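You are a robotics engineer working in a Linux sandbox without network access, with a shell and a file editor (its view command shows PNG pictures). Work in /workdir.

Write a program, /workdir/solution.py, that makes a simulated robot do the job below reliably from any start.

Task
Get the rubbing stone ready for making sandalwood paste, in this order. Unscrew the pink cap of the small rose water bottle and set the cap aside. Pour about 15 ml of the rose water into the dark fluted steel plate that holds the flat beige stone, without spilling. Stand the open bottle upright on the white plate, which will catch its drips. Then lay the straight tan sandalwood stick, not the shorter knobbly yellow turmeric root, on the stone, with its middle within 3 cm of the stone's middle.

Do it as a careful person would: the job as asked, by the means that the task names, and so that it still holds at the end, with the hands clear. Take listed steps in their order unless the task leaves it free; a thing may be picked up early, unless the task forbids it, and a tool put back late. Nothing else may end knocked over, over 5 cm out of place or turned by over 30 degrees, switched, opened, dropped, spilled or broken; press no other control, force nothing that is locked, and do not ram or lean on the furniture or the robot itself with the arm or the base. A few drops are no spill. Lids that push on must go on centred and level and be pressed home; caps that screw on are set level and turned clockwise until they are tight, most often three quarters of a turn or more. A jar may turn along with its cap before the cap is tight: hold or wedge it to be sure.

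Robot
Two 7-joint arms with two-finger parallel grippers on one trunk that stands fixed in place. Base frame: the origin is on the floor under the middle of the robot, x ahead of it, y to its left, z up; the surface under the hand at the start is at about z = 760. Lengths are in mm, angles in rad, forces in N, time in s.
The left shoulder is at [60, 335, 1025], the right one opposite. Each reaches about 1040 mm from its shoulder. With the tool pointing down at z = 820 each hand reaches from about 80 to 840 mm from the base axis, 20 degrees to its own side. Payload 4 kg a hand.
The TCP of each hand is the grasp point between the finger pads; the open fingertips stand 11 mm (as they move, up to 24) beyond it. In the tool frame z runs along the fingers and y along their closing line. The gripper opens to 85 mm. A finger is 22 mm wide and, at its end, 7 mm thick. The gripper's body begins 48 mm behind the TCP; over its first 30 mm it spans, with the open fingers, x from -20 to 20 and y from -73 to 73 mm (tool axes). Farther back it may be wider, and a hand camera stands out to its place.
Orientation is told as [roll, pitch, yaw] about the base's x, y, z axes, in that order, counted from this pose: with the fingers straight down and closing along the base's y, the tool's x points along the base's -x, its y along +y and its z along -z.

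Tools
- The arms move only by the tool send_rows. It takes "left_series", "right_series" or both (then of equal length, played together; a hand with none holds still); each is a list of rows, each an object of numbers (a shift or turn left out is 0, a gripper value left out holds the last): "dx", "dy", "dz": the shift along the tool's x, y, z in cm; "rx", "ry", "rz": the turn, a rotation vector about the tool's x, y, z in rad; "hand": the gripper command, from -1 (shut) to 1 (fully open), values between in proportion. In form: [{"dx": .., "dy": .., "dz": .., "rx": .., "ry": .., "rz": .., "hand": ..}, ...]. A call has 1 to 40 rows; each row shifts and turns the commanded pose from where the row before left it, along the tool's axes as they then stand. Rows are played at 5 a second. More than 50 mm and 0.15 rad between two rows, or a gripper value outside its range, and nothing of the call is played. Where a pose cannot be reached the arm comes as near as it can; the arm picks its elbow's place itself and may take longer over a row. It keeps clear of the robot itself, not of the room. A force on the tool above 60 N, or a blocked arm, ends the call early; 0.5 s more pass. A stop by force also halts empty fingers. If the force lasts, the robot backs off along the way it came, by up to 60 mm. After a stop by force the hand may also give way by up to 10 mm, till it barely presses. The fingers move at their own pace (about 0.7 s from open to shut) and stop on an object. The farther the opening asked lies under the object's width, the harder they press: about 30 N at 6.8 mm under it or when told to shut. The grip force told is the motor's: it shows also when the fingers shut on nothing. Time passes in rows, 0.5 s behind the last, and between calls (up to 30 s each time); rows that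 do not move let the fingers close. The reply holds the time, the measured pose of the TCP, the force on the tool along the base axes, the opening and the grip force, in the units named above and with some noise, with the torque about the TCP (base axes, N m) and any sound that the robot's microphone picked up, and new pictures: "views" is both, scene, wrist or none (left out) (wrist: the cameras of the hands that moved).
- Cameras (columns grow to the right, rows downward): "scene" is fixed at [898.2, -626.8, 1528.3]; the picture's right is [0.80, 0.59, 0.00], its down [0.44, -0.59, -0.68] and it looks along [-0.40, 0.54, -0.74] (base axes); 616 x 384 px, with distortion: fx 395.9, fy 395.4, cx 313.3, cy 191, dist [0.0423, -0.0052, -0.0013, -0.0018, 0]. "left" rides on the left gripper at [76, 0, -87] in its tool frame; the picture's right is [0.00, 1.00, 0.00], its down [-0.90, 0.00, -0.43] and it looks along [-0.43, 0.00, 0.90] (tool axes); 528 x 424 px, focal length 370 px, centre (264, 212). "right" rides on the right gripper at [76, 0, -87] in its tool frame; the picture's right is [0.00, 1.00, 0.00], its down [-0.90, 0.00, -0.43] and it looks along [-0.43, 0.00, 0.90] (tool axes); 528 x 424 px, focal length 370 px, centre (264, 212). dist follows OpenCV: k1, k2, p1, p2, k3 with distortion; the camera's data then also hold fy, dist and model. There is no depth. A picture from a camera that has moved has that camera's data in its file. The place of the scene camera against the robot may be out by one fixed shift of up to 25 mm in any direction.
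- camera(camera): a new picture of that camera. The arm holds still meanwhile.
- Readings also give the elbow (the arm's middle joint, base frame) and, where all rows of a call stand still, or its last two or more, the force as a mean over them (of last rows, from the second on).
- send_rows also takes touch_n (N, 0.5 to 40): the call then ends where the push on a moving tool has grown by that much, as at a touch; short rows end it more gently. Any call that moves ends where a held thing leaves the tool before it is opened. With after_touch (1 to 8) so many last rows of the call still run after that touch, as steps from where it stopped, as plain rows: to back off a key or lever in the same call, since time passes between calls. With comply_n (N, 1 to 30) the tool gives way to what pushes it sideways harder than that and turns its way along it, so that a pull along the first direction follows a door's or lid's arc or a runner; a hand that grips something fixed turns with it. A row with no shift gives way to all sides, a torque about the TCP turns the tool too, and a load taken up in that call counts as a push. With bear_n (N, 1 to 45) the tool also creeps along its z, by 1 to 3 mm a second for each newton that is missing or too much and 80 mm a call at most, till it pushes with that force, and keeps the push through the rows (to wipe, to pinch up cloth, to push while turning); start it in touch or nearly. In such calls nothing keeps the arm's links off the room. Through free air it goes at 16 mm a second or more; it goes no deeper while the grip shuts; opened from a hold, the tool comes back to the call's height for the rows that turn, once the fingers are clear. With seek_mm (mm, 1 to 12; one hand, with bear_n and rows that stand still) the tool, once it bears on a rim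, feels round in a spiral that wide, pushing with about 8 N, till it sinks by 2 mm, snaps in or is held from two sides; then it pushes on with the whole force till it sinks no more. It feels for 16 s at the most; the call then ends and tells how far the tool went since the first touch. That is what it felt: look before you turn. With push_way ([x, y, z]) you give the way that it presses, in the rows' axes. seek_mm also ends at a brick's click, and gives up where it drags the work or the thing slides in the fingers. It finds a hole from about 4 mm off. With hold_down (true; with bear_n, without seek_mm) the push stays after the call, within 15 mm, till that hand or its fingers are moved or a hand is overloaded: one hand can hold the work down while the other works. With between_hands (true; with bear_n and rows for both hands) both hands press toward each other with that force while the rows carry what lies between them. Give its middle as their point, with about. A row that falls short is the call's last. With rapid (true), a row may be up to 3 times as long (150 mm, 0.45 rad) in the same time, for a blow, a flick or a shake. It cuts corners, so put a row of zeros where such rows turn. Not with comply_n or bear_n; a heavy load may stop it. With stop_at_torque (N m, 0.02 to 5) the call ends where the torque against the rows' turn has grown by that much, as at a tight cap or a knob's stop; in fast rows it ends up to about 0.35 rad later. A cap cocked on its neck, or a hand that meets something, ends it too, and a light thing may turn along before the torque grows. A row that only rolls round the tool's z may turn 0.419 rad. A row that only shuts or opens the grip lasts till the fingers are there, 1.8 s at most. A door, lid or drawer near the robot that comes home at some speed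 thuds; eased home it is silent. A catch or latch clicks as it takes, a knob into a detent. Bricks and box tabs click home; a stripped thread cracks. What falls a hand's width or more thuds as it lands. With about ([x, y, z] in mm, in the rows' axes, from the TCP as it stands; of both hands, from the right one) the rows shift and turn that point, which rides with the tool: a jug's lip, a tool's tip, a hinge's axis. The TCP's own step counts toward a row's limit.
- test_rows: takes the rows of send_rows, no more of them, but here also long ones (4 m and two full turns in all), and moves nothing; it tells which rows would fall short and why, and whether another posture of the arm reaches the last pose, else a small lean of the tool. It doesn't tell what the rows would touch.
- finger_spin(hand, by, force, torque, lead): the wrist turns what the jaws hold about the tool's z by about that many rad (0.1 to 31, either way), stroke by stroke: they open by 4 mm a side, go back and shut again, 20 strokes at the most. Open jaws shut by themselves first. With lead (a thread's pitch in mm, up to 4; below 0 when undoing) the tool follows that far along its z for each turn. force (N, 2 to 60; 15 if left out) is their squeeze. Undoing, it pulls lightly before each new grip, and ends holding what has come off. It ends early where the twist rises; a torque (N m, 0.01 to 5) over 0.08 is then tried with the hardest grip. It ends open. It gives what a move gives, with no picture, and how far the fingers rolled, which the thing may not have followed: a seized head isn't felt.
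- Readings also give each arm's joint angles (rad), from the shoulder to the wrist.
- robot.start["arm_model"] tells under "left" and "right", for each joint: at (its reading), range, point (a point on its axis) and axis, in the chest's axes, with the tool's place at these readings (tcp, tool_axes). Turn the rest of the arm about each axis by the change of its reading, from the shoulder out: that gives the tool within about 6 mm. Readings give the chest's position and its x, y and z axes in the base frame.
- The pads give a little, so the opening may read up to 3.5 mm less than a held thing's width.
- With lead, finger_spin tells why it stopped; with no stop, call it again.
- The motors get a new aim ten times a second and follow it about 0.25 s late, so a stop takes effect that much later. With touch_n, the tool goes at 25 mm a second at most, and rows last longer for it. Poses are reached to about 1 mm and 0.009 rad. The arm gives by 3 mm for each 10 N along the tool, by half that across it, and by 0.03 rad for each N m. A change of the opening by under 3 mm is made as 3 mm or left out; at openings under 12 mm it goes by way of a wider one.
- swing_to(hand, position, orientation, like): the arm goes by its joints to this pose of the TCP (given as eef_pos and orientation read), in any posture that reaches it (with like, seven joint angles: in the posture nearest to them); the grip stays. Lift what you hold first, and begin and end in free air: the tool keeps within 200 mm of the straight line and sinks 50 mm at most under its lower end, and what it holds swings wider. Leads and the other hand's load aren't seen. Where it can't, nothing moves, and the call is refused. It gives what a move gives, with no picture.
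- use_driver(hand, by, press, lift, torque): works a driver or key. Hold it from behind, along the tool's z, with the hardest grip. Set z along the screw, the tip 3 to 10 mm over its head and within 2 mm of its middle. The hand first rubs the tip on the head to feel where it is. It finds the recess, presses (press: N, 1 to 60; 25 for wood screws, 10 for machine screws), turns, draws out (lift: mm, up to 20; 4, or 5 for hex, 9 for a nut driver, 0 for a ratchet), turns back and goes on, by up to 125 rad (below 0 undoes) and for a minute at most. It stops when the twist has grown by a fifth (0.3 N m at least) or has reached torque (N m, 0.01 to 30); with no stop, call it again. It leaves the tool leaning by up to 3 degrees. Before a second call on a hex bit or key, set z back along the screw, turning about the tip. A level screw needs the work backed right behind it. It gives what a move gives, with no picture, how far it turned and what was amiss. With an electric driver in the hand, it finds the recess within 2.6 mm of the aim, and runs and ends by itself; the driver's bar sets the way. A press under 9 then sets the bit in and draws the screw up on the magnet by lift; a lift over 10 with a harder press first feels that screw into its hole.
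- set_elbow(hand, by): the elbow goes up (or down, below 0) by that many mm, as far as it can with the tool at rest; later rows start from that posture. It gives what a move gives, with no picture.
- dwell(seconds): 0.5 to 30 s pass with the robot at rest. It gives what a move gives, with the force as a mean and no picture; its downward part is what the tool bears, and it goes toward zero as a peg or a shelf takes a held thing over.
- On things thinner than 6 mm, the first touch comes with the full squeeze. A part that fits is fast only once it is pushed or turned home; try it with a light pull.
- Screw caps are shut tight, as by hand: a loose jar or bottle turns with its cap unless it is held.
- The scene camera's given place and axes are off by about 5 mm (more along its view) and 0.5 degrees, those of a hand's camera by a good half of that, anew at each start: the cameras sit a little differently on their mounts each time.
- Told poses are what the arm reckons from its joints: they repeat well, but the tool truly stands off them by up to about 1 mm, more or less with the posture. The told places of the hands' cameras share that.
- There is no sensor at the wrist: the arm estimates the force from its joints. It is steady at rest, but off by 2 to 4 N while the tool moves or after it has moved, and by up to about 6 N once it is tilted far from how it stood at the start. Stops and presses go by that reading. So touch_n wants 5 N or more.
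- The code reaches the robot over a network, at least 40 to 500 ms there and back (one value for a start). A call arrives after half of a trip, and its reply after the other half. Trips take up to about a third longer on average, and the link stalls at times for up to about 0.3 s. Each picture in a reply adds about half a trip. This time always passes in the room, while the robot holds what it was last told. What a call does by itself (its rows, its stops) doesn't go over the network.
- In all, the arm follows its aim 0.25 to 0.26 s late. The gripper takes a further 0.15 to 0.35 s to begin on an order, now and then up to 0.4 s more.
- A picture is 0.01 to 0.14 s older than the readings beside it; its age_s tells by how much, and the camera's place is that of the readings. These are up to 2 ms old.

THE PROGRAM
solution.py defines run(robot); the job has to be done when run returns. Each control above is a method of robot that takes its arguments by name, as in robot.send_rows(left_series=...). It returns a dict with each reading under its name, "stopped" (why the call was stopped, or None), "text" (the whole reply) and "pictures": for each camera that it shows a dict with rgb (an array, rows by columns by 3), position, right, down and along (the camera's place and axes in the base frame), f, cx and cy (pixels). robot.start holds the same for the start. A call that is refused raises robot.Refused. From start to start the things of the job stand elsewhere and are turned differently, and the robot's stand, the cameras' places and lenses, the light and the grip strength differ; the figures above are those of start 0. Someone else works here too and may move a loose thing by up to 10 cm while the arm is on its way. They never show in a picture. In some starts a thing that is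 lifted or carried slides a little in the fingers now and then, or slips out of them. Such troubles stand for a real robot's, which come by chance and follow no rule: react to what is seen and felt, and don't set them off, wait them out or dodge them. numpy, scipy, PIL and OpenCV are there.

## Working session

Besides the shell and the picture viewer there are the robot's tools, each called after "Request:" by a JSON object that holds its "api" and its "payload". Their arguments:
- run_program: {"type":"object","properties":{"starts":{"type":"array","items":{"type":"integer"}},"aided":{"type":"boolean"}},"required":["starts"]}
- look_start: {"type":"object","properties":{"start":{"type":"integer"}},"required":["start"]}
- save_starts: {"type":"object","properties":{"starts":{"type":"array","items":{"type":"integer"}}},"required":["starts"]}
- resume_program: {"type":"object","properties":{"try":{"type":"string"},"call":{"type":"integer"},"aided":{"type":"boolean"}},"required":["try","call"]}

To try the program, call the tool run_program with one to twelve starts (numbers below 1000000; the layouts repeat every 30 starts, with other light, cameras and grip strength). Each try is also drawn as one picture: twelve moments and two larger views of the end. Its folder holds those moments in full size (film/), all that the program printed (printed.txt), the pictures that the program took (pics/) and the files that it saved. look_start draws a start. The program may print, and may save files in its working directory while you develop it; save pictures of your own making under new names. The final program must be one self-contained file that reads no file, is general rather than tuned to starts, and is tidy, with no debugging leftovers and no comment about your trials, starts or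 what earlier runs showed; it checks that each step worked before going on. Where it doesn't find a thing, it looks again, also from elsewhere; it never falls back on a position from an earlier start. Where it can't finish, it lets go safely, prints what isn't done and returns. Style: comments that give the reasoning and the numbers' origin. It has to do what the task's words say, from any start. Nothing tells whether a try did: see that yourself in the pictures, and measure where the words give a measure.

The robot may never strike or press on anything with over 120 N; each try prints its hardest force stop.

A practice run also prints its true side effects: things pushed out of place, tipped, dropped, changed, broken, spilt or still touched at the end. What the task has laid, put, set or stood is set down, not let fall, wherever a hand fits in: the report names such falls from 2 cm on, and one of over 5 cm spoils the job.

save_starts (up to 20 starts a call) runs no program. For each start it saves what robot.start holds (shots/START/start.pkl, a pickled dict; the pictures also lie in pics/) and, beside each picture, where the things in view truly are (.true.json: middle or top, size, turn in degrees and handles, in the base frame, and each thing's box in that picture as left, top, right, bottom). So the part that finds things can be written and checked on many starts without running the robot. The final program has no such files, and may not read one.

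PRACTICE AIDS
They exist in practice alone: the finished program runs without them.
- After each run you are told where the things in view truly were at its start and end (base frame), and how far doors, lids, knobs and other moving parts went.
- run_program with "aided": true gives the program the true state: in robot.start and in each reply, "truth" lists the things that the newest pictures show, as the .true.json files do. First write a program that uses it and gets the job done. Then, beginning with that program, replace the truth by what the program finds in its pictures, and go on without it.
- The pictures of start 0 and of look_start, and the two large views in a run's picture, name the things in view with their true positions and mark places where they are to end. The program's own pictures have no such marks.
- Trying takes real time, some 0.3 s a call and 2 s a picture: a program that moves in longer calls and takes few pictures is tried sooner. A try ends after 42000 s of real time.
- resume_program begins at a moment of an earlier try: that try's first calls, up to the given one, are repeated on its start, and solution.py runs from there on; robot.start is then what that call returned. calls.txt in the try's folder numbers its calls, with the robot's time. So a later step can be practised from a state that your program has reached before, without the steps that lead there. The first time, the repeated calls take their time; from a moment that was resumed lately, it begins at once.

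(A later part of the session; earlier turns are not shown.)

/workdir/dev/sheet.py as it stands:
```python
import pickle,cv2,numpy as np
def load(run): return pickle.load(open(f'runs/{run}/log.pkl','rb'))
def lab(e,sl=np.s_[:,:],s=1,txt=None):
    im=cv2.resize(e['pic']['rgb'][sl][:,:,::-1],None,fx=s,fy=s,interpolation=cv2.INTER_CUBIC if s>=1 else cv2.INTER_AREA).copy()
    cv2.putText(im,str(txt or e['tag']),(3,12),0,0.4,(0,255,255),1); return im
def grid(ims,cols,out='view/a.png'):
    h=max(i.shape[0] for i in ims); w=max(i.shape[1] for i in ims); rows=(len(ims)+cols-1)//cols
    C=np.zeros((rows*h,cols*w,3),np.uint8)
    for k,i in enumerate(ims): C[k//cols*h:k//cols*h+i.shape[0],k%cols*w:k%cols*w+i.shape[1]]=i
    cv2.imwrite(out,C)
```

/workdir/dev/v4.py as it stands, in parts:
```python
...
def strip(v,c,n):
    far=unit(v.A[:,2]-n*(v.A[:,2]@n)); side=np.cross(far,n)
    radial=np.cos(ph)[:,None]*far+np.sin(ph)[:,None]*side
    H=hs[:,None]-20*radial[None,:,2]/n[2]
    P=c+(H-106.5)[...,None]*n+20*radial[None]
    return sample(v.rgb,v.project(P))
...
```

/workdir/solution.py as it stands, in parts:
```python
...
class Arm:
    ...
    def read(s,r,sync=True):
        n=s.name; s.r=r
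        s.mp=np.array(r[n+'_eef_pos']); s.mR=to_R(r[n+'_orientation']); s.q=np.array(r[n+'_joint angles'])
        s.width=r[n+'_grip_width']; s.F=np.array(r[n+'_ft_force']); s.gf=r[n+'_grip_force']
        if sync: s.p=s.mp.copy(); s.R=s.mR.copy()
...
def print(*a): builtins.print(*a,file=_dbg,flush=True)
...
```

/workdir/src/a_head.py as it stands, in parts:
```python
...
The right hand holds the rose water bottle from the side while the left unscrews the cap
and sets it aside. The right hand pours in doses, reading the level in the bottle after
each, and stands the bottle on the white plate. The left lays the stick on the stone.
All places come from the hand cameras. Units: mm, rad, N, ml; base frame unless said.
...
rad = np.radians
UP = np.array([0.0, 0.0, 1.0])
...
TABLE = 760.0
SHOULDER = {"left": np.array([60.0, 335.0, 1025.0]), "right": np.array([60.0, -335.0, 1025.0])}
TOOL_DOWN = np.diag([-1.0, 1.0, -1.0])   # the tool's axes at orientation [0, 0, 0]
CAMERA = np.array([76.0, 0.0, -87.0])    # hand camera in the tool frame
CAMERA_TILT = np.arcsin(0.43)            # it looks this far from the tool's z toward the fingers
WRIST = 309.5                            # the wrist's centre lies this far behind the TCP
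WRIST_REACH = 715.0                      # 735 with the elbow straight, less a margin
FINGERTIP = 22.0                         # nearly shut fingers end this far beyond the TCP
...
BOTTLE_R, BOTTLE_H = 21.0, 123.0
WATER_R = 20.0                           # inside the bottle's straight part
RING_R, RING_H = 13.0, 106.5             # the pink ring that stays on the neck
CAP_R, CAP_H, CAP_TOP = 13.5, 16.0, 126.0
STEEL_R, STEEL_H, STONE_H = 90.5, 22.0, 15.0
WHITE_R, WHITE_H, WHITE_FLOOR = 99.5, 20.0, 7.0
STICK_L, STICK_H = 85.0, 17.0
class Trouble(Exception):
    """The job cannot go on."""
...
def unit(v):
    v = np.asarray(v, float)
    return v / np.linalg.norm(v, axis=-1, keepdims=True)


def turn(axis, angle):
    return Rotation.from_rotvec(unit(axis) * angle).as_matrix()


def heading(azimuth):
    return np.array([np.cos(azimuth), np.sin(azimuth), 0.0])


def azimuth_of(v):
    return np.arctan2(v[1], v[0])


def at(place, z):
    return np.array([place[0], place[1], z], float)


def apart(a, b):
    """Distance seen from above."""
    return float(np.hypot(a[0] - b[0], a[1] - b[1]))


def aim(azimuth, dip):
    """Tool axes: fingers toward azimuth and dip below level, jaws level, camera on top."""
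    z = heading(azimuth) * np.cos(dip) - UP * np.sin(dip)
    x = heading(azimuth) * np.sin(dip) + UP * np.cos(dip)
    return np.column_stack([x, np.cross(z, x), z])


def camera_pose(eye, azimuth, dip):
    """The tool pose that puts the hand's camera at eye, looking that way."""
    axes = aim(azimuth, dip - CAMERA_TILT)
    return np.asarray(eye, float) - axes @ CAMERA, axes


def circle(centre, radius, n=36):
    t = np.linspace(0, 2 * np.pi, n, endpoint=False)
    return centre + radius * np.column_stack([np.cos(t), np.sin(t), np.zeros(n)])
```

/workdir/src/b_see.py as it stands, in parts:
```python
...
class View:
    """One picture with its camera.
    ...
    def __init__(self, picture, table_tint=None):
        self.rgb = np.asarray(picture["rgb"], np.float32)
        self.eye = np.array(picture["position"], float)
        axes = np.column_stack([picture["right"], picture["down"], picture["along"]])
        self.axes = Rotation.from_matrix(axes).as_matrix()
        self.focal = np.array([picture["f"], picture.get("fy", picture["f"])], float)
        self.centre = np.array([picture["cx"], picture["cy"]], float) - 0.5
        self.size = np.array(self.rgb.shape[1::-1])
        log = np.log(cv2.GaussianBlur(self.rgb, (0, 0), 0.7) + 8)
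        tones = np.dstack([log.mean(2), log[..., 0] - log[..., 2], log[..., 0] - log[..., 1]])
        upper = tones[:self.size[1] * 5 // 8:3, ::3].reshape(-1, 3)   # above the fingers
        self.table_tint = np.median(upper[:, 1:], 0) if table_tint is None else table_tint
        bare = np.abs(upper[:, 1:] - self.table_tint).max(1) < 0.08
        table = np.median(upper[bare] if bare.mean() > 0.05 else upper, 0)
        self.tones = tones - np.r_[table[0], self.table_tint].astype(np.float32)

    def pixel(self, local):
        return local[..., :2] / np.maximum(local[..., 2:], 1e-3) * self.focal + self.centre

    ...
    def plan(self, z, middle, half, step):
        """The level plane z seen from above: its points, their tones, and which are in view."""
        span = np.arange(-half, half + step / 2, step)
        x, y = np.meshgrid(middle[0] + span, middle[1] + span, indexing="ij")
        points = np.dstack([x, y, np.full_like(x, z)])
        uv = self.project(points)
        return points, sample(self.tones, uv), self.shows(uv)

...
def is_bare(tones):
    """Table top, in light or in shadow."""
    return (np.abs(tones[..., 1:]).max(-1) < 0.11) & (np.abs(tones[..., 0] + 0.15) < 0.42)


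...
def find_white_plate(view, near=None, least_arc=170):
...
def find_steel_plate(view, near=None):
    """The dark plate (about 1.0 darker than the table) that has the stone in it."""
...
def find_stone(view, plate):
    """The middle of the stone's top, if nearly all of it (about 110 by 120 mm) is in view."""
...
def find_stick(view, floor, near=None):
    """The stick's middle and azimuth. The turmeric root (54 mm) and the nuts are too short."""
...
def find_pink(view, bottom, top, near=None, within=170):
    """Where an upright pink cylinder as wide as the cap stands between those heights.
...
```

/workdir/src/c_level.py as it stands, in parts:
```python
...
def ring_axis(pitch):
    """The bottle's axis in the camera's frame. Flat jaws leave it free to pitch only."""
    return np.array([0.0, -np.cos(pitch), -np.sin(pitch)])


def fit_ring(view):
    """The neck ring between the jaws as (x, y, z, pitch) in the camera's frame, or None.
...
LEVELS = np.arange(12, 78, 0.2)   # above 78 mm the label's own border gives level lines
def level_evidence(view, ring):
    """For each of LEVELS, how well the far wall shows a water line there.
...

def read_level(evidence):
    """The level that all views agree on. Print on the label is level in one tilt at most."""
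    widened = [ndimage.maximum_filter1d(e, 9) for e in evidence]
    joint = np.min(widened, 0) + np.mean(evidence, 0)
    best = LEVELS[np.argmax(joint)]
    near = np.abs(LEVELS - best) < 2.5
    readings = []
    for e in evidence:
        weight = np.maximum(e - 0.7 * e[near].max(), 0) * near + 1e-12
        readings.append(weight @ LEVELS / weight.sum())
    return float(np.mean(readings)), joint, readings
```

View /workdir/view/a.png

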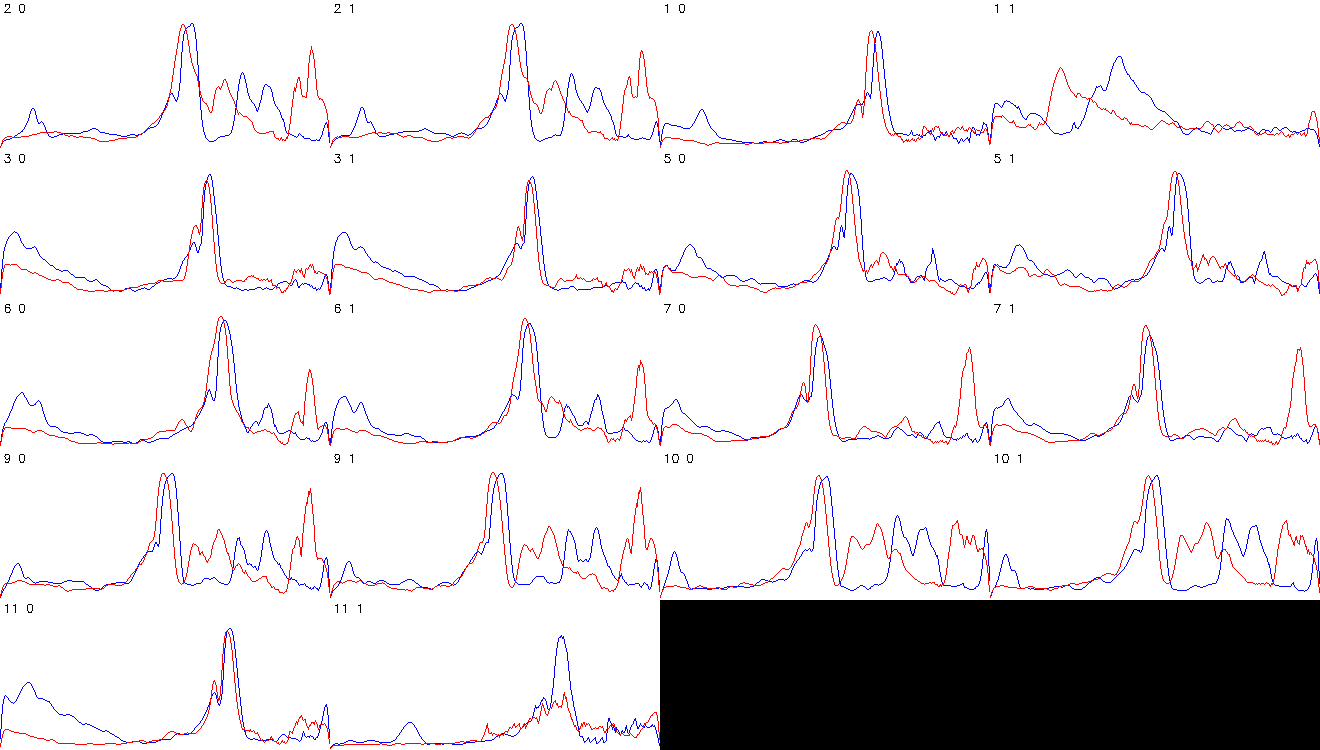

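```bash
cd /workdir; python3 - <<'E'
import pickle,numpy as np
for n in range(20):
    s=pickle.load(open(f'shots/{n}/start.pkl','rb'))
    print(n,s['left_eef_pos'],s['left_orientation'],s['left_joint angles'][6],s['right_eef_pos'],s['right_orientation'],s['right_joint angles'][6]) if n%3==0 else None
print(min(min(pickle.load(open(f'shots/{n}/start.pkl','rb'))[h+'_joint angles'][6] for h in('left','right')) for n in range(20)))
print(s['arm_model']['left']['range'])
E
python3 - <<'E'
import re
s=open('/workdir/src/c_level.py').read()
i=s.index('def read_level')
s=s[:i]+'''def read_level(evidence):
    """The level that two views at different tilts agree on, or None.

    Print on the label lies level in one tilt at most and scores under 0.9, water over 1.5.
    """
    joint = np.min([ndimage.maximum_filter1d(e, 9) for e in evidence], 0) + np.mean(evidence, 0)
    if joint.max() < 1.1:
        return None
    near = np.abs(LEVELS - LEVELS[np.argmax(joint)]) < 2.5
    weights = [np.maximum(e - 0.7 * e[near].max(), 0) * near + 1e-12 for e in evidence]
    return float(np.mean([w @ LEVELS / w.sum() for w in weights]))


'''
open('/workdir/src/c_level.py','w').write(s)
E
cat > src/d_arm.py <<'E'
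# ---------------------------------------------------------------- an arm

class Arm:
    """One arm, moved through poses (position, axes) in the base frame."""

    def __init__(self, robot, name):
        self.robot, self.name = robot, name
        self.shoulder = SHOULDER[name]
        self.side = np.sign(self.shoulder[1])
        self.table_tint = None
        self.camera_shift = np.zeros(3)   # correction of the told mount, in the tool frame
        self.note(robot.start)

    def note(self, reply):
        self.p = np.array(reply[self.name + "_eef_pos"], float)
        angles = reply[self.name + "_orientation"]
        self.axes = Rotation.from_euler("xyz", angles).as_matrix() @ TOOL_DOWN
        self.roll = reply[self.name + "_joint angles"][6]
        self.width = reply[self.name + "_grip_width"]
        self.stopped = reply.get("stopped")
        return reply

    def bearing(self, place):
        return azimuth_of(place - self.shoulder)

    def reaches(self, p, axes):
        return np.linalg.norm(p - WRIST * axes[:, 2] - self.shoulder) < WRIST_REACH

    def line(self, p, axes=None, step=35.0, swing=0.12, ease=False):
        """Poses on the straight way to a pose, at most step mm and swing rad apart."""
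        p = np.asarray(p, float)
        spin = Rotation.from_matrix((self.axes if axes is None else axes) @ self.axes.T).as_rotvec()
        rows = max(np.linalg.norm(p - self.p) / step, np.linalg.norm(spin) / swing, 1)
        parts = np.linspace(0, 1, int(np.ceil(rows * (np.pi / 2 if ease else 1))) + 1)[1:]
        if ease:
            parts = (1 - np.cos(np.pi * parts)) / 2
        return [(self.p + k * (p - self.p), Rotation.from_rotvec(k * spin).as_matrix() @ self.axes)
                for k in parts]

    def play(self, poses, opening=None, **options):
        """Go through the poses, five a second. True if the last one was reached."""
        for first in range(0, len(poses), 40):
            rows, (p, axes) = [], (self.p, self.axes)
            for next_p, next_axes in poses[first:first + 40]:
                shift = axes.T @ (next_p - p) / 10
                spin = Rotation.from_matrix(axes.T @ next_axes).as_rotvec()
                row = dict(zip(("dx", "dy", "dz", "rx", "ry", "rz"), map(float, np.r_[shift, spin])))
                if opening is not None:
                    row["hand"] = opening / 42.5 - 1
                rows.append(row)
                p, axes = next_p, next_axes
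            self.note(self.robot.send_rows(**{self.name + "_series": rows}, **options))
            if self.stopped:
                return False
        off = Rotation.from_matrix(axes @ self.axes.T).magnitude()
        return np.linalg.norm(self.p - p) < 12 and off < 0.08

    def move(self, p, axes=None, step=35.0, opening=None, **options):
        """A straight move. The last pose is held for a row, as the arm follows 0.25 s late."""
        poses = self.line(p, axes, step)
        return self.play(poses + poses[-1:], opening, **options)

    def go(self, p, axes=None, step=35.0, opening=None):
        """A move through free air that has to arrive."""
        if not (self.move(p, axes, step, opening) or self.move(p, axes, step, opening)):
            raise Trouble(f"the {self.name} hand cannot get to {np.round(p)}: {self.stopped}")

    def grip(self, opening):
        self.play([(self.p, self.axes)], opening)
        return self.width

    def lower(self, z):
        """Bring what is held down until it bears, which should be with the TCP at z.

        The force is only estimated from the joints, so a touch well above z is tried again
        with a firmer push before it is believed.
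        """
        if self.p[2] > z + 18:
            self.move(at(self.p, z + 15), step=12, touch_n=8)
        for push in (5, 8):
            self.play(self.line(at(self.p, z - 6), step=2.5), touch_n=push)
            if self.p[2] < z + 4:
                break

    def unwind(self):
        """Roll the wrist to the middle of its range, from where any short turn is free."""
        rolls = np.linspace(0, -self.roll, int(abs(self.roll) / 0.3) + 2)[1:]
        self.play([(self.p, self.axes @ turn(UP, a)) for a in rolls])

    def park(self):
        """Up and out to its own side, clear of the table and of the other arm."""
        if self.p[2] < 1000:
            self.move(at(self.p, 1020))
        self.go([420, 380 * self.side, 1100], aim(0, rad(70)))

    def look(self):
        view = View(self.robot.camera(camera=self.name)["pictures"][self.name], self.table_tint)
        self.table_tint = view.table_tint
        view.eye = view.eye + self.axes @ self.camera_shift
        return view

    def look_at(self, place, height, azimuth=0.0):
        """A picture of a place from that height, as steeply from above as the arm reaches."""
        for dip in rad(np.arange(90, 44, -5)):
            eye = at(place, TABLE + height) - heading(azimuth) * height / np.tan(dip)
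            pose = camera_pose(eye, azimuth, dip)
            if self.reaches(*pose):
                break
        self.move(*pose, opening=85)
        return self.look()

    def search(self, what, finder, places):
        """Look at one place after another, from far enough to see 700 by 550 mm each time."""
        for place in places:
            found = finder(self.look_at(np.asarray(place, float), 490))
            if found is not None:
                return found
        raise Trouble(f"{what} was not found")


E
cat > src/e_job.py <<'E'
# ---------------------------------------------------------------- the job

WANTED_ML = 15.0
ML_PER_MM = np.pi * WATER_R ** 2 / 1000

# The side grasp. At 64 mm the pads are on the straight part and the camera sees the water
# over the label. A dip of 14 degrees keeps the gripper's body 27 mm off the table.
GRASP_H, GRASP_DIP = 64.0, rad(14)
CARRY_H = 42.0   # clears the plates (22 mm) and small bowls, even after a slide in the jaws

# Outer corners of the gripper around the bottle, and of its camera, in the tool frame.
GRIPPER = np.array([(x, side * y, z) for side in (1, -1) for xs, y, z in (
    ((-11, 11), 28, 22), ((-11, 11), 36, 0), ((-16, 16), 51, -27), ((-20, 20), 70, -70),
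    ((-57,), 22, -78), ((-57,), 22, -115), ((88,), 14, -87)) for x in xs], float)
CAMERA_AXES = np.column_stack([[0, 1, 0], [-np.cos(CAMERA_TILT), 0, -np.sin(CAMERA_TILT)],
                               [-np.sin(CAMERA_TILT), 0, np.cos(CAMERA_TILT)]])

# Places to look at, which together cover the table within reach.
TABLE_PLACES = [(470, 170), (740, 130), (470, -170), (740, -150), (560, 0), (600, 380), (860, 0)]

POUR_AHEAD = 25.0
POUR_CLEAR = STEEL_H + 8


class Slipped(Exception):
    """The bottle has left the jaws."""


def onset(level):
    """The tilt at which water of that level stands at the lip, from the bottle's shape."""
    return rad(81.7 + 0.25 * (50 - level))


class Job:
    def __init__(self, robot):
        self.robot = robot
        self.left, self.right = Arm(robot, "left"), Arm(robot, "right")
        self.bottle = self.steel = self.white = None   # where they were last seen
        self.ring = None                               # the bottle in the hand, see fit_ring
        self.ring_shift = None
        self.poured = 0.0

    # ---- finding things

    def survey(self):
        left, right = self.left, self.right
        for arm in (left, right):
            arm.go([440, 260 * arm.side, 1120], opening=85)
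            arm.unwind()
        left.park()
        self.white = right.search("the white plate", find_white_plate,
                                  [(470, -230), (560, -60), (620, -330), (470, 100)])
        right.park()
        self.steel = left.search("the steel plate", find_steel_plate, TABLE_PLACES[1:] + TABLE_PLACES[:1])
        self.find_bottle(CAP_TOP)

    def find_bottle(self, top):
        def finder(view):
            return find_pink(view, TABLE + RING_H - 1.5, TABLE + top)
        self.bottle = self.left.search("the bottle", finder, [(500, 70)] + TABLE_PLACES)
        self.left.park()

    # ---- holding the bottle

    def facing(self, place):
        """The azimuth from which the right hand comes at a place from the side.

        Turning the hand inward lets the wrist stay 560 mm or so from the shoulder, where
        the elbow is neither folded shut nor down on the table.
        """
        short = max(0.0, 560 - apart(place, self.right.shoulder))
        return np.clip(self.right.bearing(place) + rad(27 + 0.23 * short), rad(30), rad(110))

    def turn_right_wrist_up(self):
        """Side grasps need the wrist bent the other way, which only a joint move gets to."""
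        for p in ([450, -200, 1050], [480, -250, 1100], [400, -250, 1080]):
            axes = aim(rad(75), rad(25))
            angles = Rotation.from_matrix(axes @ TOOL_DOWN.T).as_euler("xyz")
            try:
                self.right.note(self.robot.swing_to(hand="right", position=p, orientation=angles.tolist(),
                                                    like=[0, 0.7, 0, 1.9, 1.3, -1.2, -0.4]))
                return
            except self.robot.Refused:
                self.right.move(self.right.p + [30, 30, 10])
        raise Trouble("the right arm cannot take up its side posture")

    def close_in(self, top):
        """Bring the open jaws round the bottle, looking at each stage since it may be moved."""
        right = self.right
        for back, high, dip in ((150, 165, rad(25)), (90, 92, GRASP_DIP), (55, 15, GRASP_DIP),
                                (3, 0, GRASP_DIP)):
            azimuth = self.facing(self.bottle)
            pose = at(self.bottle, TABLE + GRASP_H + high) - back * heading(azimuth), aim(azimuth, dip)
            if high > 50:
                right.go(*pose, opening=85)
            elif not right.move(*pose, step=10, touch_n=8):
                return False
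            seen = find_pink(right.look(), TABLE + RING_H - 1.5, TABLE + top, self.bottle)
            if seen is None:
                return None
            moved, self.bottle = apart(seen, self.bottle), seen
            if moved > (25 if high > 100 else 8):
                return False
        return True

    def back_off(self):
        """Draw the open right hand away from the bottle, then up over its top."""
        right = self.right
        if right.p[2] < TABLE + 130:
            right.move(right.p - 55 * heading(azimuth_of(right.axes[:, 2])) + 15 * UP, step=15)
        right.go(at(right.p, max(right.p[2], TABLE + 230)))

    def grasp_bottle(self, top=CAP_TOP):
        right = self.right
        for _ in range(5):
            arrived = self.close_in(top)
            if arrived and abs(right.grip(0) - 2 * BOTTLE_R) < 4.5:
                return
            right.grip(85)
            self.back_off()
            if arrived is None:
                right.go([400, -380, 1050], aim(rad(75), rad(25)))
                self.find_bottle(top)
        raise Trouble("the bottle could not be grasped")

    def holds_bottle(self):
        return 15 < self.right.width < 2 * BOTTLE_R + 5

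    def check_ring(self):
        """Look how the bottle sits in the jaws now. Gives the picture."""
        for _ in range(2):
            view = self.right.look()
            ring = fit_ring(view)
            if ring is not None and self.holds_bottle():
                # Across the picture the fit is good to 0.1 mm. If nothing moved there, the
                # old fit is kept, so that its noise in depth drops out of the level's change.
                if self.ring is None or np.hypot(*(ring - self.ring)[:2]) > 0.3:
                    self.ring = ring
                return view
        raise Slipped

    def in_hand(self):
        """The bottle's foot and axes (z its own, x away from the hand) in the tool frame."""
        axis = CAMERA_AXES @ ring_axis(self.ring[3])
        side = np.array([0.0, -1.0, 0.0])
        ring = CAMERA + CAMERA_AXES @ self.ring[:3] + self.ring_shift
        return ring - RING_H * axis, np.column_stack([np.cross(side, axis), side, axis])

    def underside(self, axes):
        """How far the lowest point of bottle and gripper lies under the TCP."""
        foot, frame = self.in_hand()
        body = np.vstack([circle(h * UP, BOTTLE_R, 16) for h in (0, 84)]) @ frame.T + foot
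        return -(np.vstack([body, GRIPPER]) @ axes[2]).min()

    def bottle_pose(self, place, facing, clear, tilt=0.0, toward=None):
        """The tool pose with the mouth over a place and everything 'clear' above the table."""
        foot, frame = self.in_hand()
        tip = turn(heading((facing if toward is None else toward) + np.pi / 2), tilt)
        axes = tip @ turn(UP, facing) @ frame.T
        mouth = axes @ (foot + BOTTLE_H * frame[:, 2])
        return at(place - mouth, TABLE + clear + self.underside(axes)), axes

    def carry(self, pose, rest=1):
        """Move the open bottle gently, never lower than at the two ends of the way."""
        right = self.right
        clear = min(right.p[2] - self.underside(right.axes), pose[0][2] - self.underside(pose[1]))
        poses = [(at(p, max(p[2], clear + self.underside(axes))), axes)
                 for p, axes in right.line(*pose, step=24, swing=0.08, ease=True)]
        self.play_holding(poses + [pose] * rest)

    def play_holding(self, poses):
        if not self.right.play(poses):
            if not self.holds_bottle() or self.right.stopped:
                raise Slipped
            raise Trouble("the bottle cannot be brought where it is needed")

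    def lift(self):
        right = self.right
        self.carry((at(right.p, TABLE + CARRY_H + self.underside(right.axes)), right.axes))
        self.check_ring()

    def put_down(self, place, floor):
        """Stand the held bottle on a floor of that height. The jaws stay shut."""
        facing = self.facing(place)
        self.carry(self.bottle_pose(place, facing, CARRY_H))
        self.check_ring()
        self.carry(self.bottle_pose(place, facing, floor + 22))
        self.check_ring()
        p, axes = self.bottle_pose(place, facing, floor)
        self.carry((p + 14 * UP, axes))
        self.right.lower(p[2])

    def regrip_if_needed(self):
        """After a slide the pads near the bottle's shoulder, or the water is out of sight."""
        foot, frame = self.in_hand()
        slid = -foot @ frame[:, 2] - GRASP_H
        pitched = np.arcsin(-frame[2, 2]) - GRASP_DIP
        if abs(slid) < 7 and abs(pitched) < rad(5):
            return
        print(f"The bottle has slid by {slid:.0f} mm and {np.degrees(pitched):.0f} degrees: taking it anew.")
        self.put_down(self.bottle, 0)
        right = self.right
        right.grip(60)
        azimuth = self.facing(self.bottle)
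        right.move(at(self.bottle, TABLE + GRASP_H) - 3 * heading(azimuth), aim(azimuth, GRASP_DIP), step=8)
        right.grip(0)
        self.check_ring()
        self.lift()

    # ---- the cap

    def locate_cap(self):
        """The cap's place to about 1 mm, for unscrewing it on its own axis.

        Two pictures half a turn apart have the camera's mounting error with opposite signs.
        Their mean is the place, and half their difference corrects that camera from now on.
        """
        left = self.left
        bearing = left.bearing(self.bottle)
        left.go(at(self.bottle, TABLE + 290), aim(bearing, rad(90)), opening=55)
        seen = []
        for yaw in (-np.pi / 2, np.pi / 2):
            left.go(left.p, aim(bearing, rad(90)))
            left.go(at(self.bottle, TABLE + 225), aim(bearing + yaw, rad(90)))
            seen.append(find_pink(left.look(), TABLE + RING_H - 1.5, TABLE + CAP_TOP, self.bottle, 20))
        if seen[0] is not None and seen[1] is not None:
            self.bottle = (seen[0] + seen[1]) / 2
            left.camera_shift = left.camera_shift + left.axes.T @ (self.bottle - seen[1])
        left.go(at(self.bottle, TABLE + 190), aim(bearing, rad(90)), opening=44)

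    def unscrew_cap(self):
        left = self.left
        self.locate_cap()
        for attempt in range(4):
            # The fingertips end 3 mm above the cap's lower edge, clear of the ring.
            left.move(at(self.bottle, TABLE + CAP_TOP - CAP_H + 3 + FINGERTIP), step=10, touch_n=10)
            if abs(left.grip(0) - 2 * CAP_R) > 4:
                raise Trouble("the cap is not between the left fingers")
            for _ in range(3):
                reply = left.note(self.robot.finger_spin(hand="left", by=-12, force=40, torque=1.5, lead=-3))
                if "come off" in reply["text"]:
                    left.move(left.p + 40 * UP, step=10, touch_n=12)
                    if left.p[2] > TABLE + CAP_TOP + 35:
                        self.check_open()
                        return
            left.grip(44)
            left.go(at(self.bottle, TABLE + 190))
            left.unwind()
        raise Trouble("the cap did not come off")

    def check_open(self):
        """See the bare neck. The bottle still stands where it was measured from above,
        which ties the right camera's readings of the ring to the right hand."""
        right = self.right
        right.grip(0)
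        self.check_ring()
        ring = right.axes.T @ (at(self.bottle, TABLE + RING_H) - right.p)
        self.ring_shift = ring - CAMERA - CAMERA_AXES @ self.ring[:3]

    def free_spot(self):
        """Bare table for the cap, on the left and away from where the bottle will go."""
        for middle in ((480, 400), (620, 420), (450, 520)):
            middle = at(middle, TABLE)
            view = self.left.look_at(middle, 400)
            points, tones, seen = view.plan(TABLE, middle, 240, 4.0)
            room = 4 * ndimage.distance_transform_edt(np.pad(is_bare(tones) & seen, 1))[1:-1, 1:-1]
            good = room > 55
            for place, keep in ((self.bottle, 180), (self.station(), 200)):
                good &= np.linalg.norm(points - at(place, TABLE), axis=2) > keep
            good &= np.linalg.norm(points - at(self.left.shoulder, TABLE), axis=2) < 620
            if good.any():
                cost = np.linalg.norm(points - middle, axis=2) - 2 * np.minimum(room, 100)
                return points[good][np.argmin(cost[good])]
        raise Trouble("there is no free place for the cap")

    def open_bottle(self):
        self.survey()
        self.spot = self.free_spot()
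        self.left.park()
        self.turn_right_wrist_up()
        self.grasp_bottle()
        self.unscrew_cap()

    def set_cap_aside(self):
        left = self.left
        left.unwind()
        left.move(at(self.spot, left.p[2]), aim(left.bearing(self.spot), rad(90)), step=25)
        left.move(at(self.spot, TABLE + 55), step=25)
        left.lower(TABLE + FINGERTIP + 3)
        left.grip(50)
        left.go(at(self.spot, TABLE + 130))
        if find_pink(left.look(), TABLE, TABLE + CAP_H, self.spot, 30) is None:
            raise Trouble("the cap is not where it was put")

    # ---- pouring

    def station(self):
        """Where the level is read: short of the steel plate, with bare table behind."""
        return at(self.steel + [-215, -20, 0], TABLE)

    def measure_level(self):
        """The height of the water in the bottle."""
        for attempt, tilts in enumerate(((0, 22), (8, 28), (-6, 14))):
            place = self.station() + [-25 * attempt, -30 * attempt, 0]
            self.regrip_if_needed()
            evidence = []
            for tilt in tilts:
                # A second at rest lets the water settle.
                self.carry(self.bottle_pose(place, rad(70), CARRY_H, rad(tilt)), rest=6)
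                view = self.check_ring()
                evidence.append(level_evidence(view, self.ring))
            level = read_level(evidence)
            if level is not None:
                return level
        raise Trouble("the water level cannot be seen")

    def watch_steel_plate(self):
        """The left hand looks from beyond the plate's left, out of the right arm's way."""
        def finder(view):
            return find_steel_plate(view, self.steel)
        self.left.move(*camera_pose(at(self.steel + [-150, 210, 0], TABLE + 390), rad(-50), rad(58)), opening=85)
        seen = finder(self.left.look())
        if seen is None:
            seen = self.left.search("the steel plate", find_steel_plate, [self.steel] + TABLE_PLACES)
            self.left.park()
        moved, self.steel = apart(seen, self.steel), seen
        return moved

    def pour_pose(self, tilt):
        """The bottle tips mostly by a roll of the wrist, as the plate is too far for a nod.

        Facing 70 degrees off the way of the pour slopes the hand down at the bottle, which
        lifts its knuckles over the rim and lets the mouth come down to about 55 mm.
        """
        toward = self.right.bearing(self.steel) - rad(75)
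        clear = np.interp(tilt, rad([55, 70]), [CARRY_H, POUR_CLEAR])
        return self.bottle_pose(self.steel + POUR_AHEAD * heading(toward), toward + rad(70), clear, tilt, toward)

    def dose(self, level, tilt):
        """Tip the bottle over the plate to that tilt for a fixed time, and back."""
        ready = onset(level) - rad(7)
        self.watch_steel_plate()
        for _ in range(4):
            self.carry(self.pour_pose(rad(50)))
            self.check_ring()
            self.play_holding([self.pour_pose(t) for t in np.linspace(rad(50), ready, 12)])
            self.check_ring()
            if self.watch_steel_plate() < 12:
                break
        self.carry(self.pour_pose(ready))
        # One call, so that the network has no say in how long the water runs.
        tilts = np.r_[np.linspace(ready, tilt, 13), np.full(19, tilt), np.linspace(tilt, ready - rad(8), 8)]
        self.play_holding([self.pour_pose(t) for t in tilts])
        # The last drop gets time to fall while the mouth is still over the plate.
        self.carry(self.pour_pose(rad(50)), rest=6)
        self.check_ring()

    def pour(self):
        self.lift()
        full = level = self.measure_level()
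        lead = rad(1.5)
        for count in range(6):
            missing = WANTED_ML - self.poured
            if missing < 1.8:
                return
            portion = missing * (0.7 if count == 0 else 0.95)
            tilt = onset(level - portion / ML_PER_MM) + lead
            self.dose(level, tilt)
            before, level = level, self.measure_level()
            self.poured = (full - level) * ML_PER_MM
            print(f"Tilted to {np.degrees(tilt):.1f} degrees: level {before:.1f} -> {level:.1f} mm, "
                  f"{self.poured:.1f} ml poured.")
            lead = tilt - onset(level)
        raise Trouble(f"only {self.poured:.0f} ml came out")

    # ---- standing the bottle on the white plate

    def stand_bottle(self):
        right = self.right
        self.left.park()
        for _ in range(4):
            facing = self.facing(self.white)
            self.carry(self.bottle_pose(self.white - 110 * heading(facing), facing, CARRY_H + 30, rad(15)))
            seen = find_white_plate(self.check_ring(), self.white, 100)
            if seen is None:
                self.white = self.left.search("the white plate", find_white_plate, [self.white] + TABLE_PLACES)
                self.left.park()
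                continue
            self.white = seen
            self.put_down(self.white, WHITE_FLOOR)
            seen = find_white_plate(self.check_ring(), self.white, 60)
            if seen is not None and apart(seen, self.white) < 25:
                break
            self.lift()
        else:
            raise Trouble("the bottle could not be brought onto the white plate")
        right.grip(85)
        right.move(right.p - 55 * heading(facing) + 15 * UP, step=15)
        right.move(right.p - 35 * heading(facing) + 65 * UP)
        z = TABLE + WHITE_FLOOR + RING_H
        stands = find_pink(right.look(), z - 1.5, z + 1.5, self.white, 45)
        self.back_off()
        right.go([400, -400, 1080], aim(rad(75), rad(25)))
        if stands is None:
            raise Trouble("the bottle does not stand on the white plate")

    # ---- the stick

    def stick_grasp(self, stick, azimuth, stone, shift):
        """Jaws across the stick, as steep as the arm can be both here and at the stone."""
        for dip in rad(np.arange(85, 29, -5)):
            axes = aim(azimuth, dip)
            # The pads' lowest corner (they are 22 mm wide) stays 2.5 mm above the stick's foot.
            high = 2.5 + FINGERTIP * np.sin(dip) + 11 * np.cos(dip)
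            p = stick + high * UP + (shift - (high - STICK_H / 2) / np.tan(dip)) * heading(azimuth)
            there = stone + p - stick + 40 * UP, aim(self.left.bearing(stone), dip)
            if self.left.reaches(p, axes) and self.left.reaches(p + 50 * UP, axes) and self.left.reaches(*there):
                break
        return p, axes, dip

    def locate_stone(self):
        left = self.left
        for _ in range(2):
            view = left.look_at(self.steel, 300, left.bearing(self.steel))
            plate = find_steel_plate(view, self.steel)
            stone = None if plate is None else find_stone(view, plate)
            if stone is not None:
                self.steel = plate
                return stone, view
            self.steel = left.search("the steel plate", find_steel_plate, [self.steel] + TABLE_PLACES)
        raise Trouble("the stone was not found")

    def pick_stick(self, stick, azimuth, stone, shift):
        """Gives the stick's middle in the tool frame and the tool's dip, or None."""
        left = self.left
        for back in (110, 45):
            p, axes, dip = self.stick_grasp(stick, azimuth, stone, shift)
            # Fingers 31 mm apart pass the 19 mm stick and still fit in beside a bowl.
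            left.go(p - back * unit(axes[:, 2] - 0.5 * UP), axes, opening=50 if back > 50 else 31)
            seen = find_stick(left.look(), stick[2], stick)
            if seen is not None:
                moved = apart(seen[0], stick)
                stick, azimuth = seen
            if back > 50 and seen is None or seen is not None and moved > 15:
                return None
        p, axes, dip = self.stick_grasp(stick, azimuth, stone, shift)
        left.move(p + 25 * UP, axes, step=15)
        left.move(p, step=5, touch_n=8)
        if left.p[2] < p[2] + 5 and 11 < left.grip(0) < 25:
            middle = left.axes.T @ (stick - left.p) * [1, 0, 1]
            left.move(left.p + 45 * UP, step=12)
            if left.width > 11:
                return middle, dip
        left.grip(31)
        left.move(left.p + 60 * UP)
        return None

    def place_stick(self, middle, dip, stone):
        left = self.left
        axes = aim(left.bearing(stone), dip)
        for _ in range(3):
            p = stone - axes @ middle
            left.move(p + 30 * UP, axes, step=22)
            if left.width < 11:
                return
            plate = find_steel_plate(left.look(), self.steel)
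            if plate is None or apart(plate, self.steel) < 10:
                break
            stone, self.steel = stone + plate - self.steel, plate
        left.lower(p[2])
        left.grip(36)
        left.move(left.p + 60 * UP, step=15)

    def lay_stick(self):
        left = self.left
        stick = None
        for shift in (0, 0, -15, 15, 0, -15, 15):
            stone, view = self.locate_stone()
            found = find_stick(view, stone[2], stone)
            if found is not None and apart(found[0], stone) < 18:
                print(f"The stick lies {apart(found[0], stone):.0f} mm from the stone's middle.")
                return
            if found is None or apart(found[0], self.steel) > STEEL_R:
                places = TABLE_PLACES[1:] + TABLE_PLACES[:1] if stick is None else [stick] + TABLE_PLACES
                found = left.search("the sandalwood stick", lambda v: find_stick(v, TABLE), places)
            stick, azimuth = found
            held = self.pick_stick(stick, azimuth, stone, shift)
            if held is not None:
                self.place_stick(*held, stone)
        raise Trouble("the stick could not be laid on the stone")

    def let_go(self):
        pass


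def run(robot):
    job = Job(robot)
    steps = [("unscrew the cap", job.open_bottle),
             ("set the cap aside", job.set_cap_aside),
             ("pour 15 ml into the steel plate", job.pour),
             ("stand the bottle on the white plate", job.stand_bottle),
             ("lay the stick on the stone", job.lay_stick)]
    for number, (_, step) in enumerate(steps):
        try:
            step()
        except (Trouble, Slipped, robot.Refused) as error:
            job.let_go()
            print(f"Stopped: {error!r}. Not done: " + "; ".join(name for name, _ in steps[number:]) + ".")
            return
    job.left.park()
    print("Done.")
E
cat > dev/trace.py <<'E'


# ======== development tracing (not part of the solution)
import pickle, sys, traceback
np.set_printoptions(precision=1, suppress=True, linewidth=200)
_LOG=[]; _dbg=open('dbg.txt','w'); _T=[0]
def dbg(*a): print(*a,file=_dbg,flush=True)
def _who():
    f=sys._getframe(2); names=[]
    while f:
        if isinstance(f.f_locals.get('self'),Job) and not f.f_code.co_name.startswith('_'): names.append(f.f_code.co_name)
        f=f.f_back
    return '/'.join(names[::-1][-3:])
_note=Arm.note
def _n(self,reply):
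    _T[0]=reply.get('time',0); self._r=reply; return _note(self,reply)
Arm.note=_n
_play=Arm.play
def _p(self,poses,opening=None,**o):
    ok=_play(self,poses,opening,**o); r=self._r
    extra=[l[:200] for l in r['text'].split('\n') if not l.startswith(('left_','right_','chest','time')) and l.strip()]
    dbg('%6.1f'%_T[0],self.name[0],_who(),'ok' if ok else 'NO',self.p,'e',self.p-poses[-1][0],'w',self.width,'F',r[self.name+'_ft_force'],'q',np.array(r[self.name+'_joint angles']),extra or '')
    return ok
Arm.play=_p
class _Spy:
    def __init__(s,robot): s._r=robot
    def __getattr__(s,k): return getattr(s._r,k)
    def camera(s,camera):
        r=s._r.camera(camera=camera); who=_who(); _LOG.append(dict(tag=who,hand=camera,pic=r['pictures'][camera],truth=r.get('truth'),t=_T[0])); dbg('       pic',len(_LOG)-1,camera,who); return r
    def finger_spin(s,**k):
        r=s._r.finger_spin(**k); dbg('       spin',r['text'].split('\n')[-3:]); return r
def _wrap(name):
    f=globals()[name]
    def g(*a,**k):
        r=f(*a,**k); dbg('         ',name,'->',(r*[1,1,1,57.3] if name=='fit_ring' and r is not None else r)); return r
    globals()[name]=g
for _k in ('find_pink','find_white_plate','find_steel_plate','find_stone','find_stick','fit_ring','read_level'): _wrap(_k)
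_run=run
def run(robot):
    try: _run(_Spy(robot))
    except Exception: traceback.print_exc(file=sys.stdout)
    finally: pickle.dump(_LOG,open('log.pkl','wb'))
E
cat > dev/build.sh <<'E'
#!/bin/bash
# usage: build.sh [extra dev files...]; no args = the plain solution
cd /workdir; cat src/a_head.py src/b_see.py src/c_level.py src/d_arm.py src/e_job.py "$@" > solution.py; python3 -m py_compile solution.py && wc -l solution.py
E
chmod +x dev/build.sh; dev/build.sh dev/trace.py
```

```text
0 [422.8, 179.8, 1066.3] [0.0, 0.0, -0.002] 2.642 [514.2, -175.2, 1042.2] [0.0, 0.0, 0.0] 2.51
3 [500.9, 210.1, 1033.7] [0.0, 0.0, 0.0] 2.475 [441.0, -130.8, 1121.5] [0.0, -0.002, -0.002] 2.506
6 [390.9, 242.1, 1113.0] [0.0, 0.0, 0.0] 2.841 [443.7, -120.1, 1099.9] [0.0, 0.0, 0.0] 2.487
9 [461.4, 286.6, 1047.8] [0.0, 0.0, -0.002] 2.494 [432.1, -156.3, 1087.2] [0.0, 0.0, 0.0] 2.492
12 [413.2, 200.5, 1109.9] [0.002, 0.0, 0.0] 2.454 [503.9, -205.1, 1016.4] [0.002, -0.002, -0.002] 2.48
15 [482.3, 353.5, 1013.7] [-0.002, 0.002, 0.002] -2.789 [372.5, -51.1, 1122.5] [-0.002, -0.002, -0.002] 2.4
18 [528.0, 330.7, 1025.3] [0.0, 0.0, 0.0] 2.761 [451.4, -87.6, 1059.7] [0.002, 0.0, 0.0] 2.482
-2.918
[[-3.05433, 3.05433], [-2.19911, 2.19911], [-3.05433, 3.05433], [0.03491, 2.53073], [-3.05433, 3.05433], [-2.04204, 2.04204], [-3.05433, 3.05433]]
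1082 solution.py
```

Request:
{"api": "run_program", "payload": {"starts": [0], "aided": true}}

```text
start 0: the program ran to its end; ended at 17 s after 13 calls; force stops 0; side effects: none; picture: runs/012_start0/film.png
truly, at the start (base frame, mm): rose water bottle middle [626.0, 113.0, 821.0], turned -29.0 degrees; fluted steel plate middle [775.0, 199.0, 771.0], turned -90.0 degrees; side plate middle [523.0, -346.0, 770.0], turned 84.0 degrees; sandalwood stick middle [845.0, 17.0, 768.0], turned 0.0 degrees; rubbing stone top [768.0, 191.0, 775.0], turned -90.0 degrees; lid middle [626.0, 113.0, 878.0], turned -29.0 degrees; face-pack spatula middle [745.0, -136.0, 764.0], turned 7.0 degrees; small steel bowl middle [745.0, -55.0, 775.0], turned -90.0 degrees; teaspoon middle [755.0, -185.0, 767.0], turned -4.0 degrees; lid middle [800.0, -270.0, 800.0], turned -90.0 degrees; little glass jar middle [800.0, -270.0, 781.0], turned -90.0 degrees; right table drawer middle [577.0, -115.0, 645.0], slid to 0.0 (shut 0.0, open 300.0); sponge middle [760.0, -430.0, 776.0]
truly, at the end (base frame, mm): rose water bottle middle [626.0, 113.0, 821.0], turned -29.0 degrees; fluted steel plate middle [775.0, 199.0, 771.0], turned -90.0 degrees; side plate middle [523.0, -346.0, 770.0], turned 84.0 degrees; sandalwood stick middle [845.0, 17.0, 768.0], turned 0.0 degrees; rubbing stone top [768.0, 191.0, 775.0], turned -90.0 degrees; lid middle [626.0, 113.0, 878.0], turned -29.0 degrees; almond middle [695.0, 414.0, 764.0], turned -50.0 degrees
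truly, parts that move: right table drawer slides from 0 (shut) to 300 (open) mm: 0 at the start, 0 to 0 on the way, 0 at the end
Stopped: Trouble('the white plate was not found'). Not done: unscrew the cap; set the cap aside; pour 15 ml into the steel plate; stand the bottle on the white plate; lay the stick on the stone.
```

```bash
cd /workdir; cat runs/012_start0/dbg.txt | cut -c1-260; cat > dev/show.py <<'E'
import sys; sys.path.insert(0,'dev')
from sheet import *
run=sys.argv[1]; L=load(run); s=float(sys.argv[2]); cols=int(sys.argv[3])
idx=eval(sys.argv[4]) if len(sys.argv)>4 else range(len(L))
grid([lab(L[i],s=s,txt=f"{i} {L[i]['hand'][0]} {L[i]['tag'].split('/')[-2:]}") for i in idx if i<len(L)],cols)
E
python3 dev/show.py 012_start0 0.7 4
```

```text
   1.5 l open_bottle/survey ok [ 440.2  260.5 1120. ] e [0.2 0.5 0. ] w 85.1 F [0.0, -2.1, -0.9] q [-0.1  0.2 -0.4  1.4  0.1  1.5  2.9] ["left joints allow a turn about the tool's z of: [0.175, -6.109]"]
   4.9 l open_bottle/survey ok [ 439.6  259.7 1120.5] e [-0.6 -0.8  0.5] w 85.1 F [0.9, -0.2, 0.1] q [ 1.1  0.3  1.4  1.5 -0.3  1.6  0.5] ["left joints allow a turn about the tool's z of: [2.793, -4.014]"]
   6.7 r open_bottle/survey ok [ 440.  -260.1 1120.2] e [ 0.  -0.1  0.2] w 85.1 F [1.4, -2.0, 1.5] q [-0.5  0.3 -0.9  1.4  0.2  1.6  2.8] ["right joints allow a turn about the tool's z of: [5.934, -1.047]"]
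   9.0 r open_bottle/survey NO [ 439.9 -259.9 1120. ] e [-0.1  0.2 -0.2] w 85.1 F [0.2, 1.1, 0.8] q [-0.5  0.9 -2.   1.4  0.9  2.1  3.1] ['right hand out of reach, approached as far as the arm can: row 5 (row 5: joint 6, 7 at its end (1 is at the shoulder); sh
  11.2 l open_bottle/survey ok [ 420.5  380.8 1100. ] e [0.5 0.8 0. ] w 85.1 F [0.3, 0.3, -0.1] q [ 1.7  0.3  2.3  1.9 -0.4  1.2  0.7] ["left joints allow a turn about the tool's z of: [2.618, -4.538]"]
  12.2 r open_bottle/survey NO [ 439.5 -259.  1119.2] e [  0.7 -29.  -19.6] w 85.1 F [1.2, 0.1, 0.8] q [-0.6  0.9 -2.1  1.4  0.9  2.   3.1] ['right hand out of reach, approached as far as the arm can: row 1 (row 1: joint 6, 7 at its end (1 is at the shoulder);
       pic 0 right open_bottle/survey
          find_white_plate -> None
  13.8 r open_bottle/survey NO [ 438.9 -257.1 1118.3] e [ -89.9 -197.1  -20.5] w 85.1 F [0.9, -1.1, 1.4] q [-0.5  0.9 -2.   1.4  0.9  2.   3.1] ['right hand out of reach, approached as far as the arm can: row 1 (row 1: joint 6, 7 at its end (1 is at the should
       pic 1 right open_bottle/survey
          find_white_plate -> None
  15.4 r open_bottle/survey NO [ 438.5 -256.4 1118.2] e [-150.3   73.6  -20.6] w 85.1 F [1.1, -1.7, 1.1] q [-0.5  0.9 -2.   1.4  0.9  2.   3.1] ['right hand out of reach, approached as far as the arm can: row 1 (row 1: joint 6, 7 at its end (1 is at the should
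       pic 2 right open_bottle/survey
          find_white_plate -> None
  16.9 r open_bottle/survey NO [ 437.1 -252.2 1117.2] e [  -1.7 -352.2  -21.6] w 85.1 F [0.4, -1.3, 1.3] q [-0.5  0.9 -2.1  1.4  1.   2.   3.1] ['right hand out of reach, approached as far as the arm can: row 1 (row 1: joint 6, 7 at its end (1 is at the should
       pic 3 right open_bottle/survey
          find_white_plate -> None
```

View /workdir/view/a.png

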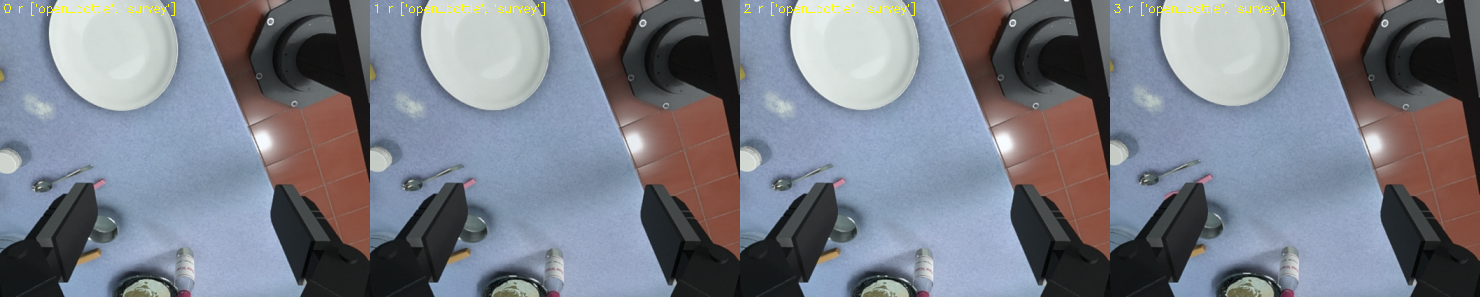

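```bash
cd /workdir; python3 - <<'E'
import pickle,numpy as np
s=pickle.load(open('shots/0/start.pkl','rb'))
for h in('left','right'):
    m=s['arm_model'][h]; print(h,m['axis'][6],m['tool_axes'])
exec(open('src/a_head.py').read()+open('src/b_see.py').read())
L=pickle.load(open('runs/012_start0/log.pkl','rb'))
v=View(L[0]['pic']); print(v.table_tint, v.tones[200,250],v.tones[80,160])
E
```

```text
left [-0.0003, 0.0, -1.0] [[-1.0, 0.0007, 0.0003], [0.0007, 1.0, 0.0], [-0.0003, 0.0, -1.0]]
right [0.0004, 0.0003, 1.0] [[-1.0, 0.0004, 0.0004], [0.0004, 1.0, -0.0003], [-0.0004, -0.0003, -1.0]]
[-0.06102324 -0.04735041] [-0.21043348 -0.22337389 -0.09072208] [0.07519102 0.04131842 0.01433754]
```

```bash
cd /workdir; python3 - <<'E'
s=open('src/b_see.py').read()
old=s[s.index("        upper = tones[:self.size[1]"):s.index("    def pixel(self")]
new='''        upper = tones[:self.size[1] * 5 // 8:6, ::6].reshape(-1, 3)   # above the fingers
        if table_tint is None:
            # A camera's first picture is mostly of the table, so that is its commonest tint.
            lit = upper[upper[:, 0] > np.median(upper[:, 0]) - 0.3, 1:]
            alike = np.abs(lit[::10, None] - lit[None]).max(2) < 0.06
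            table_tint = np.median(lit[alike[np.argmax(alike.sum(1))]], 0)
        bare = np.abs(upper[:, 1:] - table_tint).max(1) < 0.08
        light = np.median(upper[bare if bare.mean() > 0.05 else slice(None), 0])
        self.table_tint = table_tint
        self.tones = tones - np.r_[light, table_tint].astype(np.float32)

'''
s=s.replace(old,new); open('src/b_see.py','w').write(s)
s=open('src/d_arm.py').read()
s=s.replace('''        self.table_tint = None
''','''        model = robot.start["arm_model"][name]
        self.roll_sense = np.sign(np.dot(model["axis"][6], model["tool_axes"][2]))   # arms are mirrored
        self.table_tint = None
''').replace('self.roll = reply[self.name + "_joint angles"][6]','self.roll = self.roll_sense * reply[self.name + "_joint angles"][6]')
open('src/d_arm.py','w').write(s)
s=open('dev/trace.py').read()
s=s.replace("and l.strip()]","and l.strip() and 'joints allow' not in l]")
open('dev/trace.py','w').write(s)
import pickle
exec(open('src/a_head.py').read()+open('src/b_see.py').read())
L=pickle.load(open('runs/012_start0/log.pkl','rb'))
v=View(L[0]['pic']); print(v.table_tint, find_white_plate(v))
E
dev/build.sh dev/trace.py
```

```text
[-0.2648437  -0.11241102] [ 518.43939819 -344.62781978  780.        ]
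1089 solution.py
```

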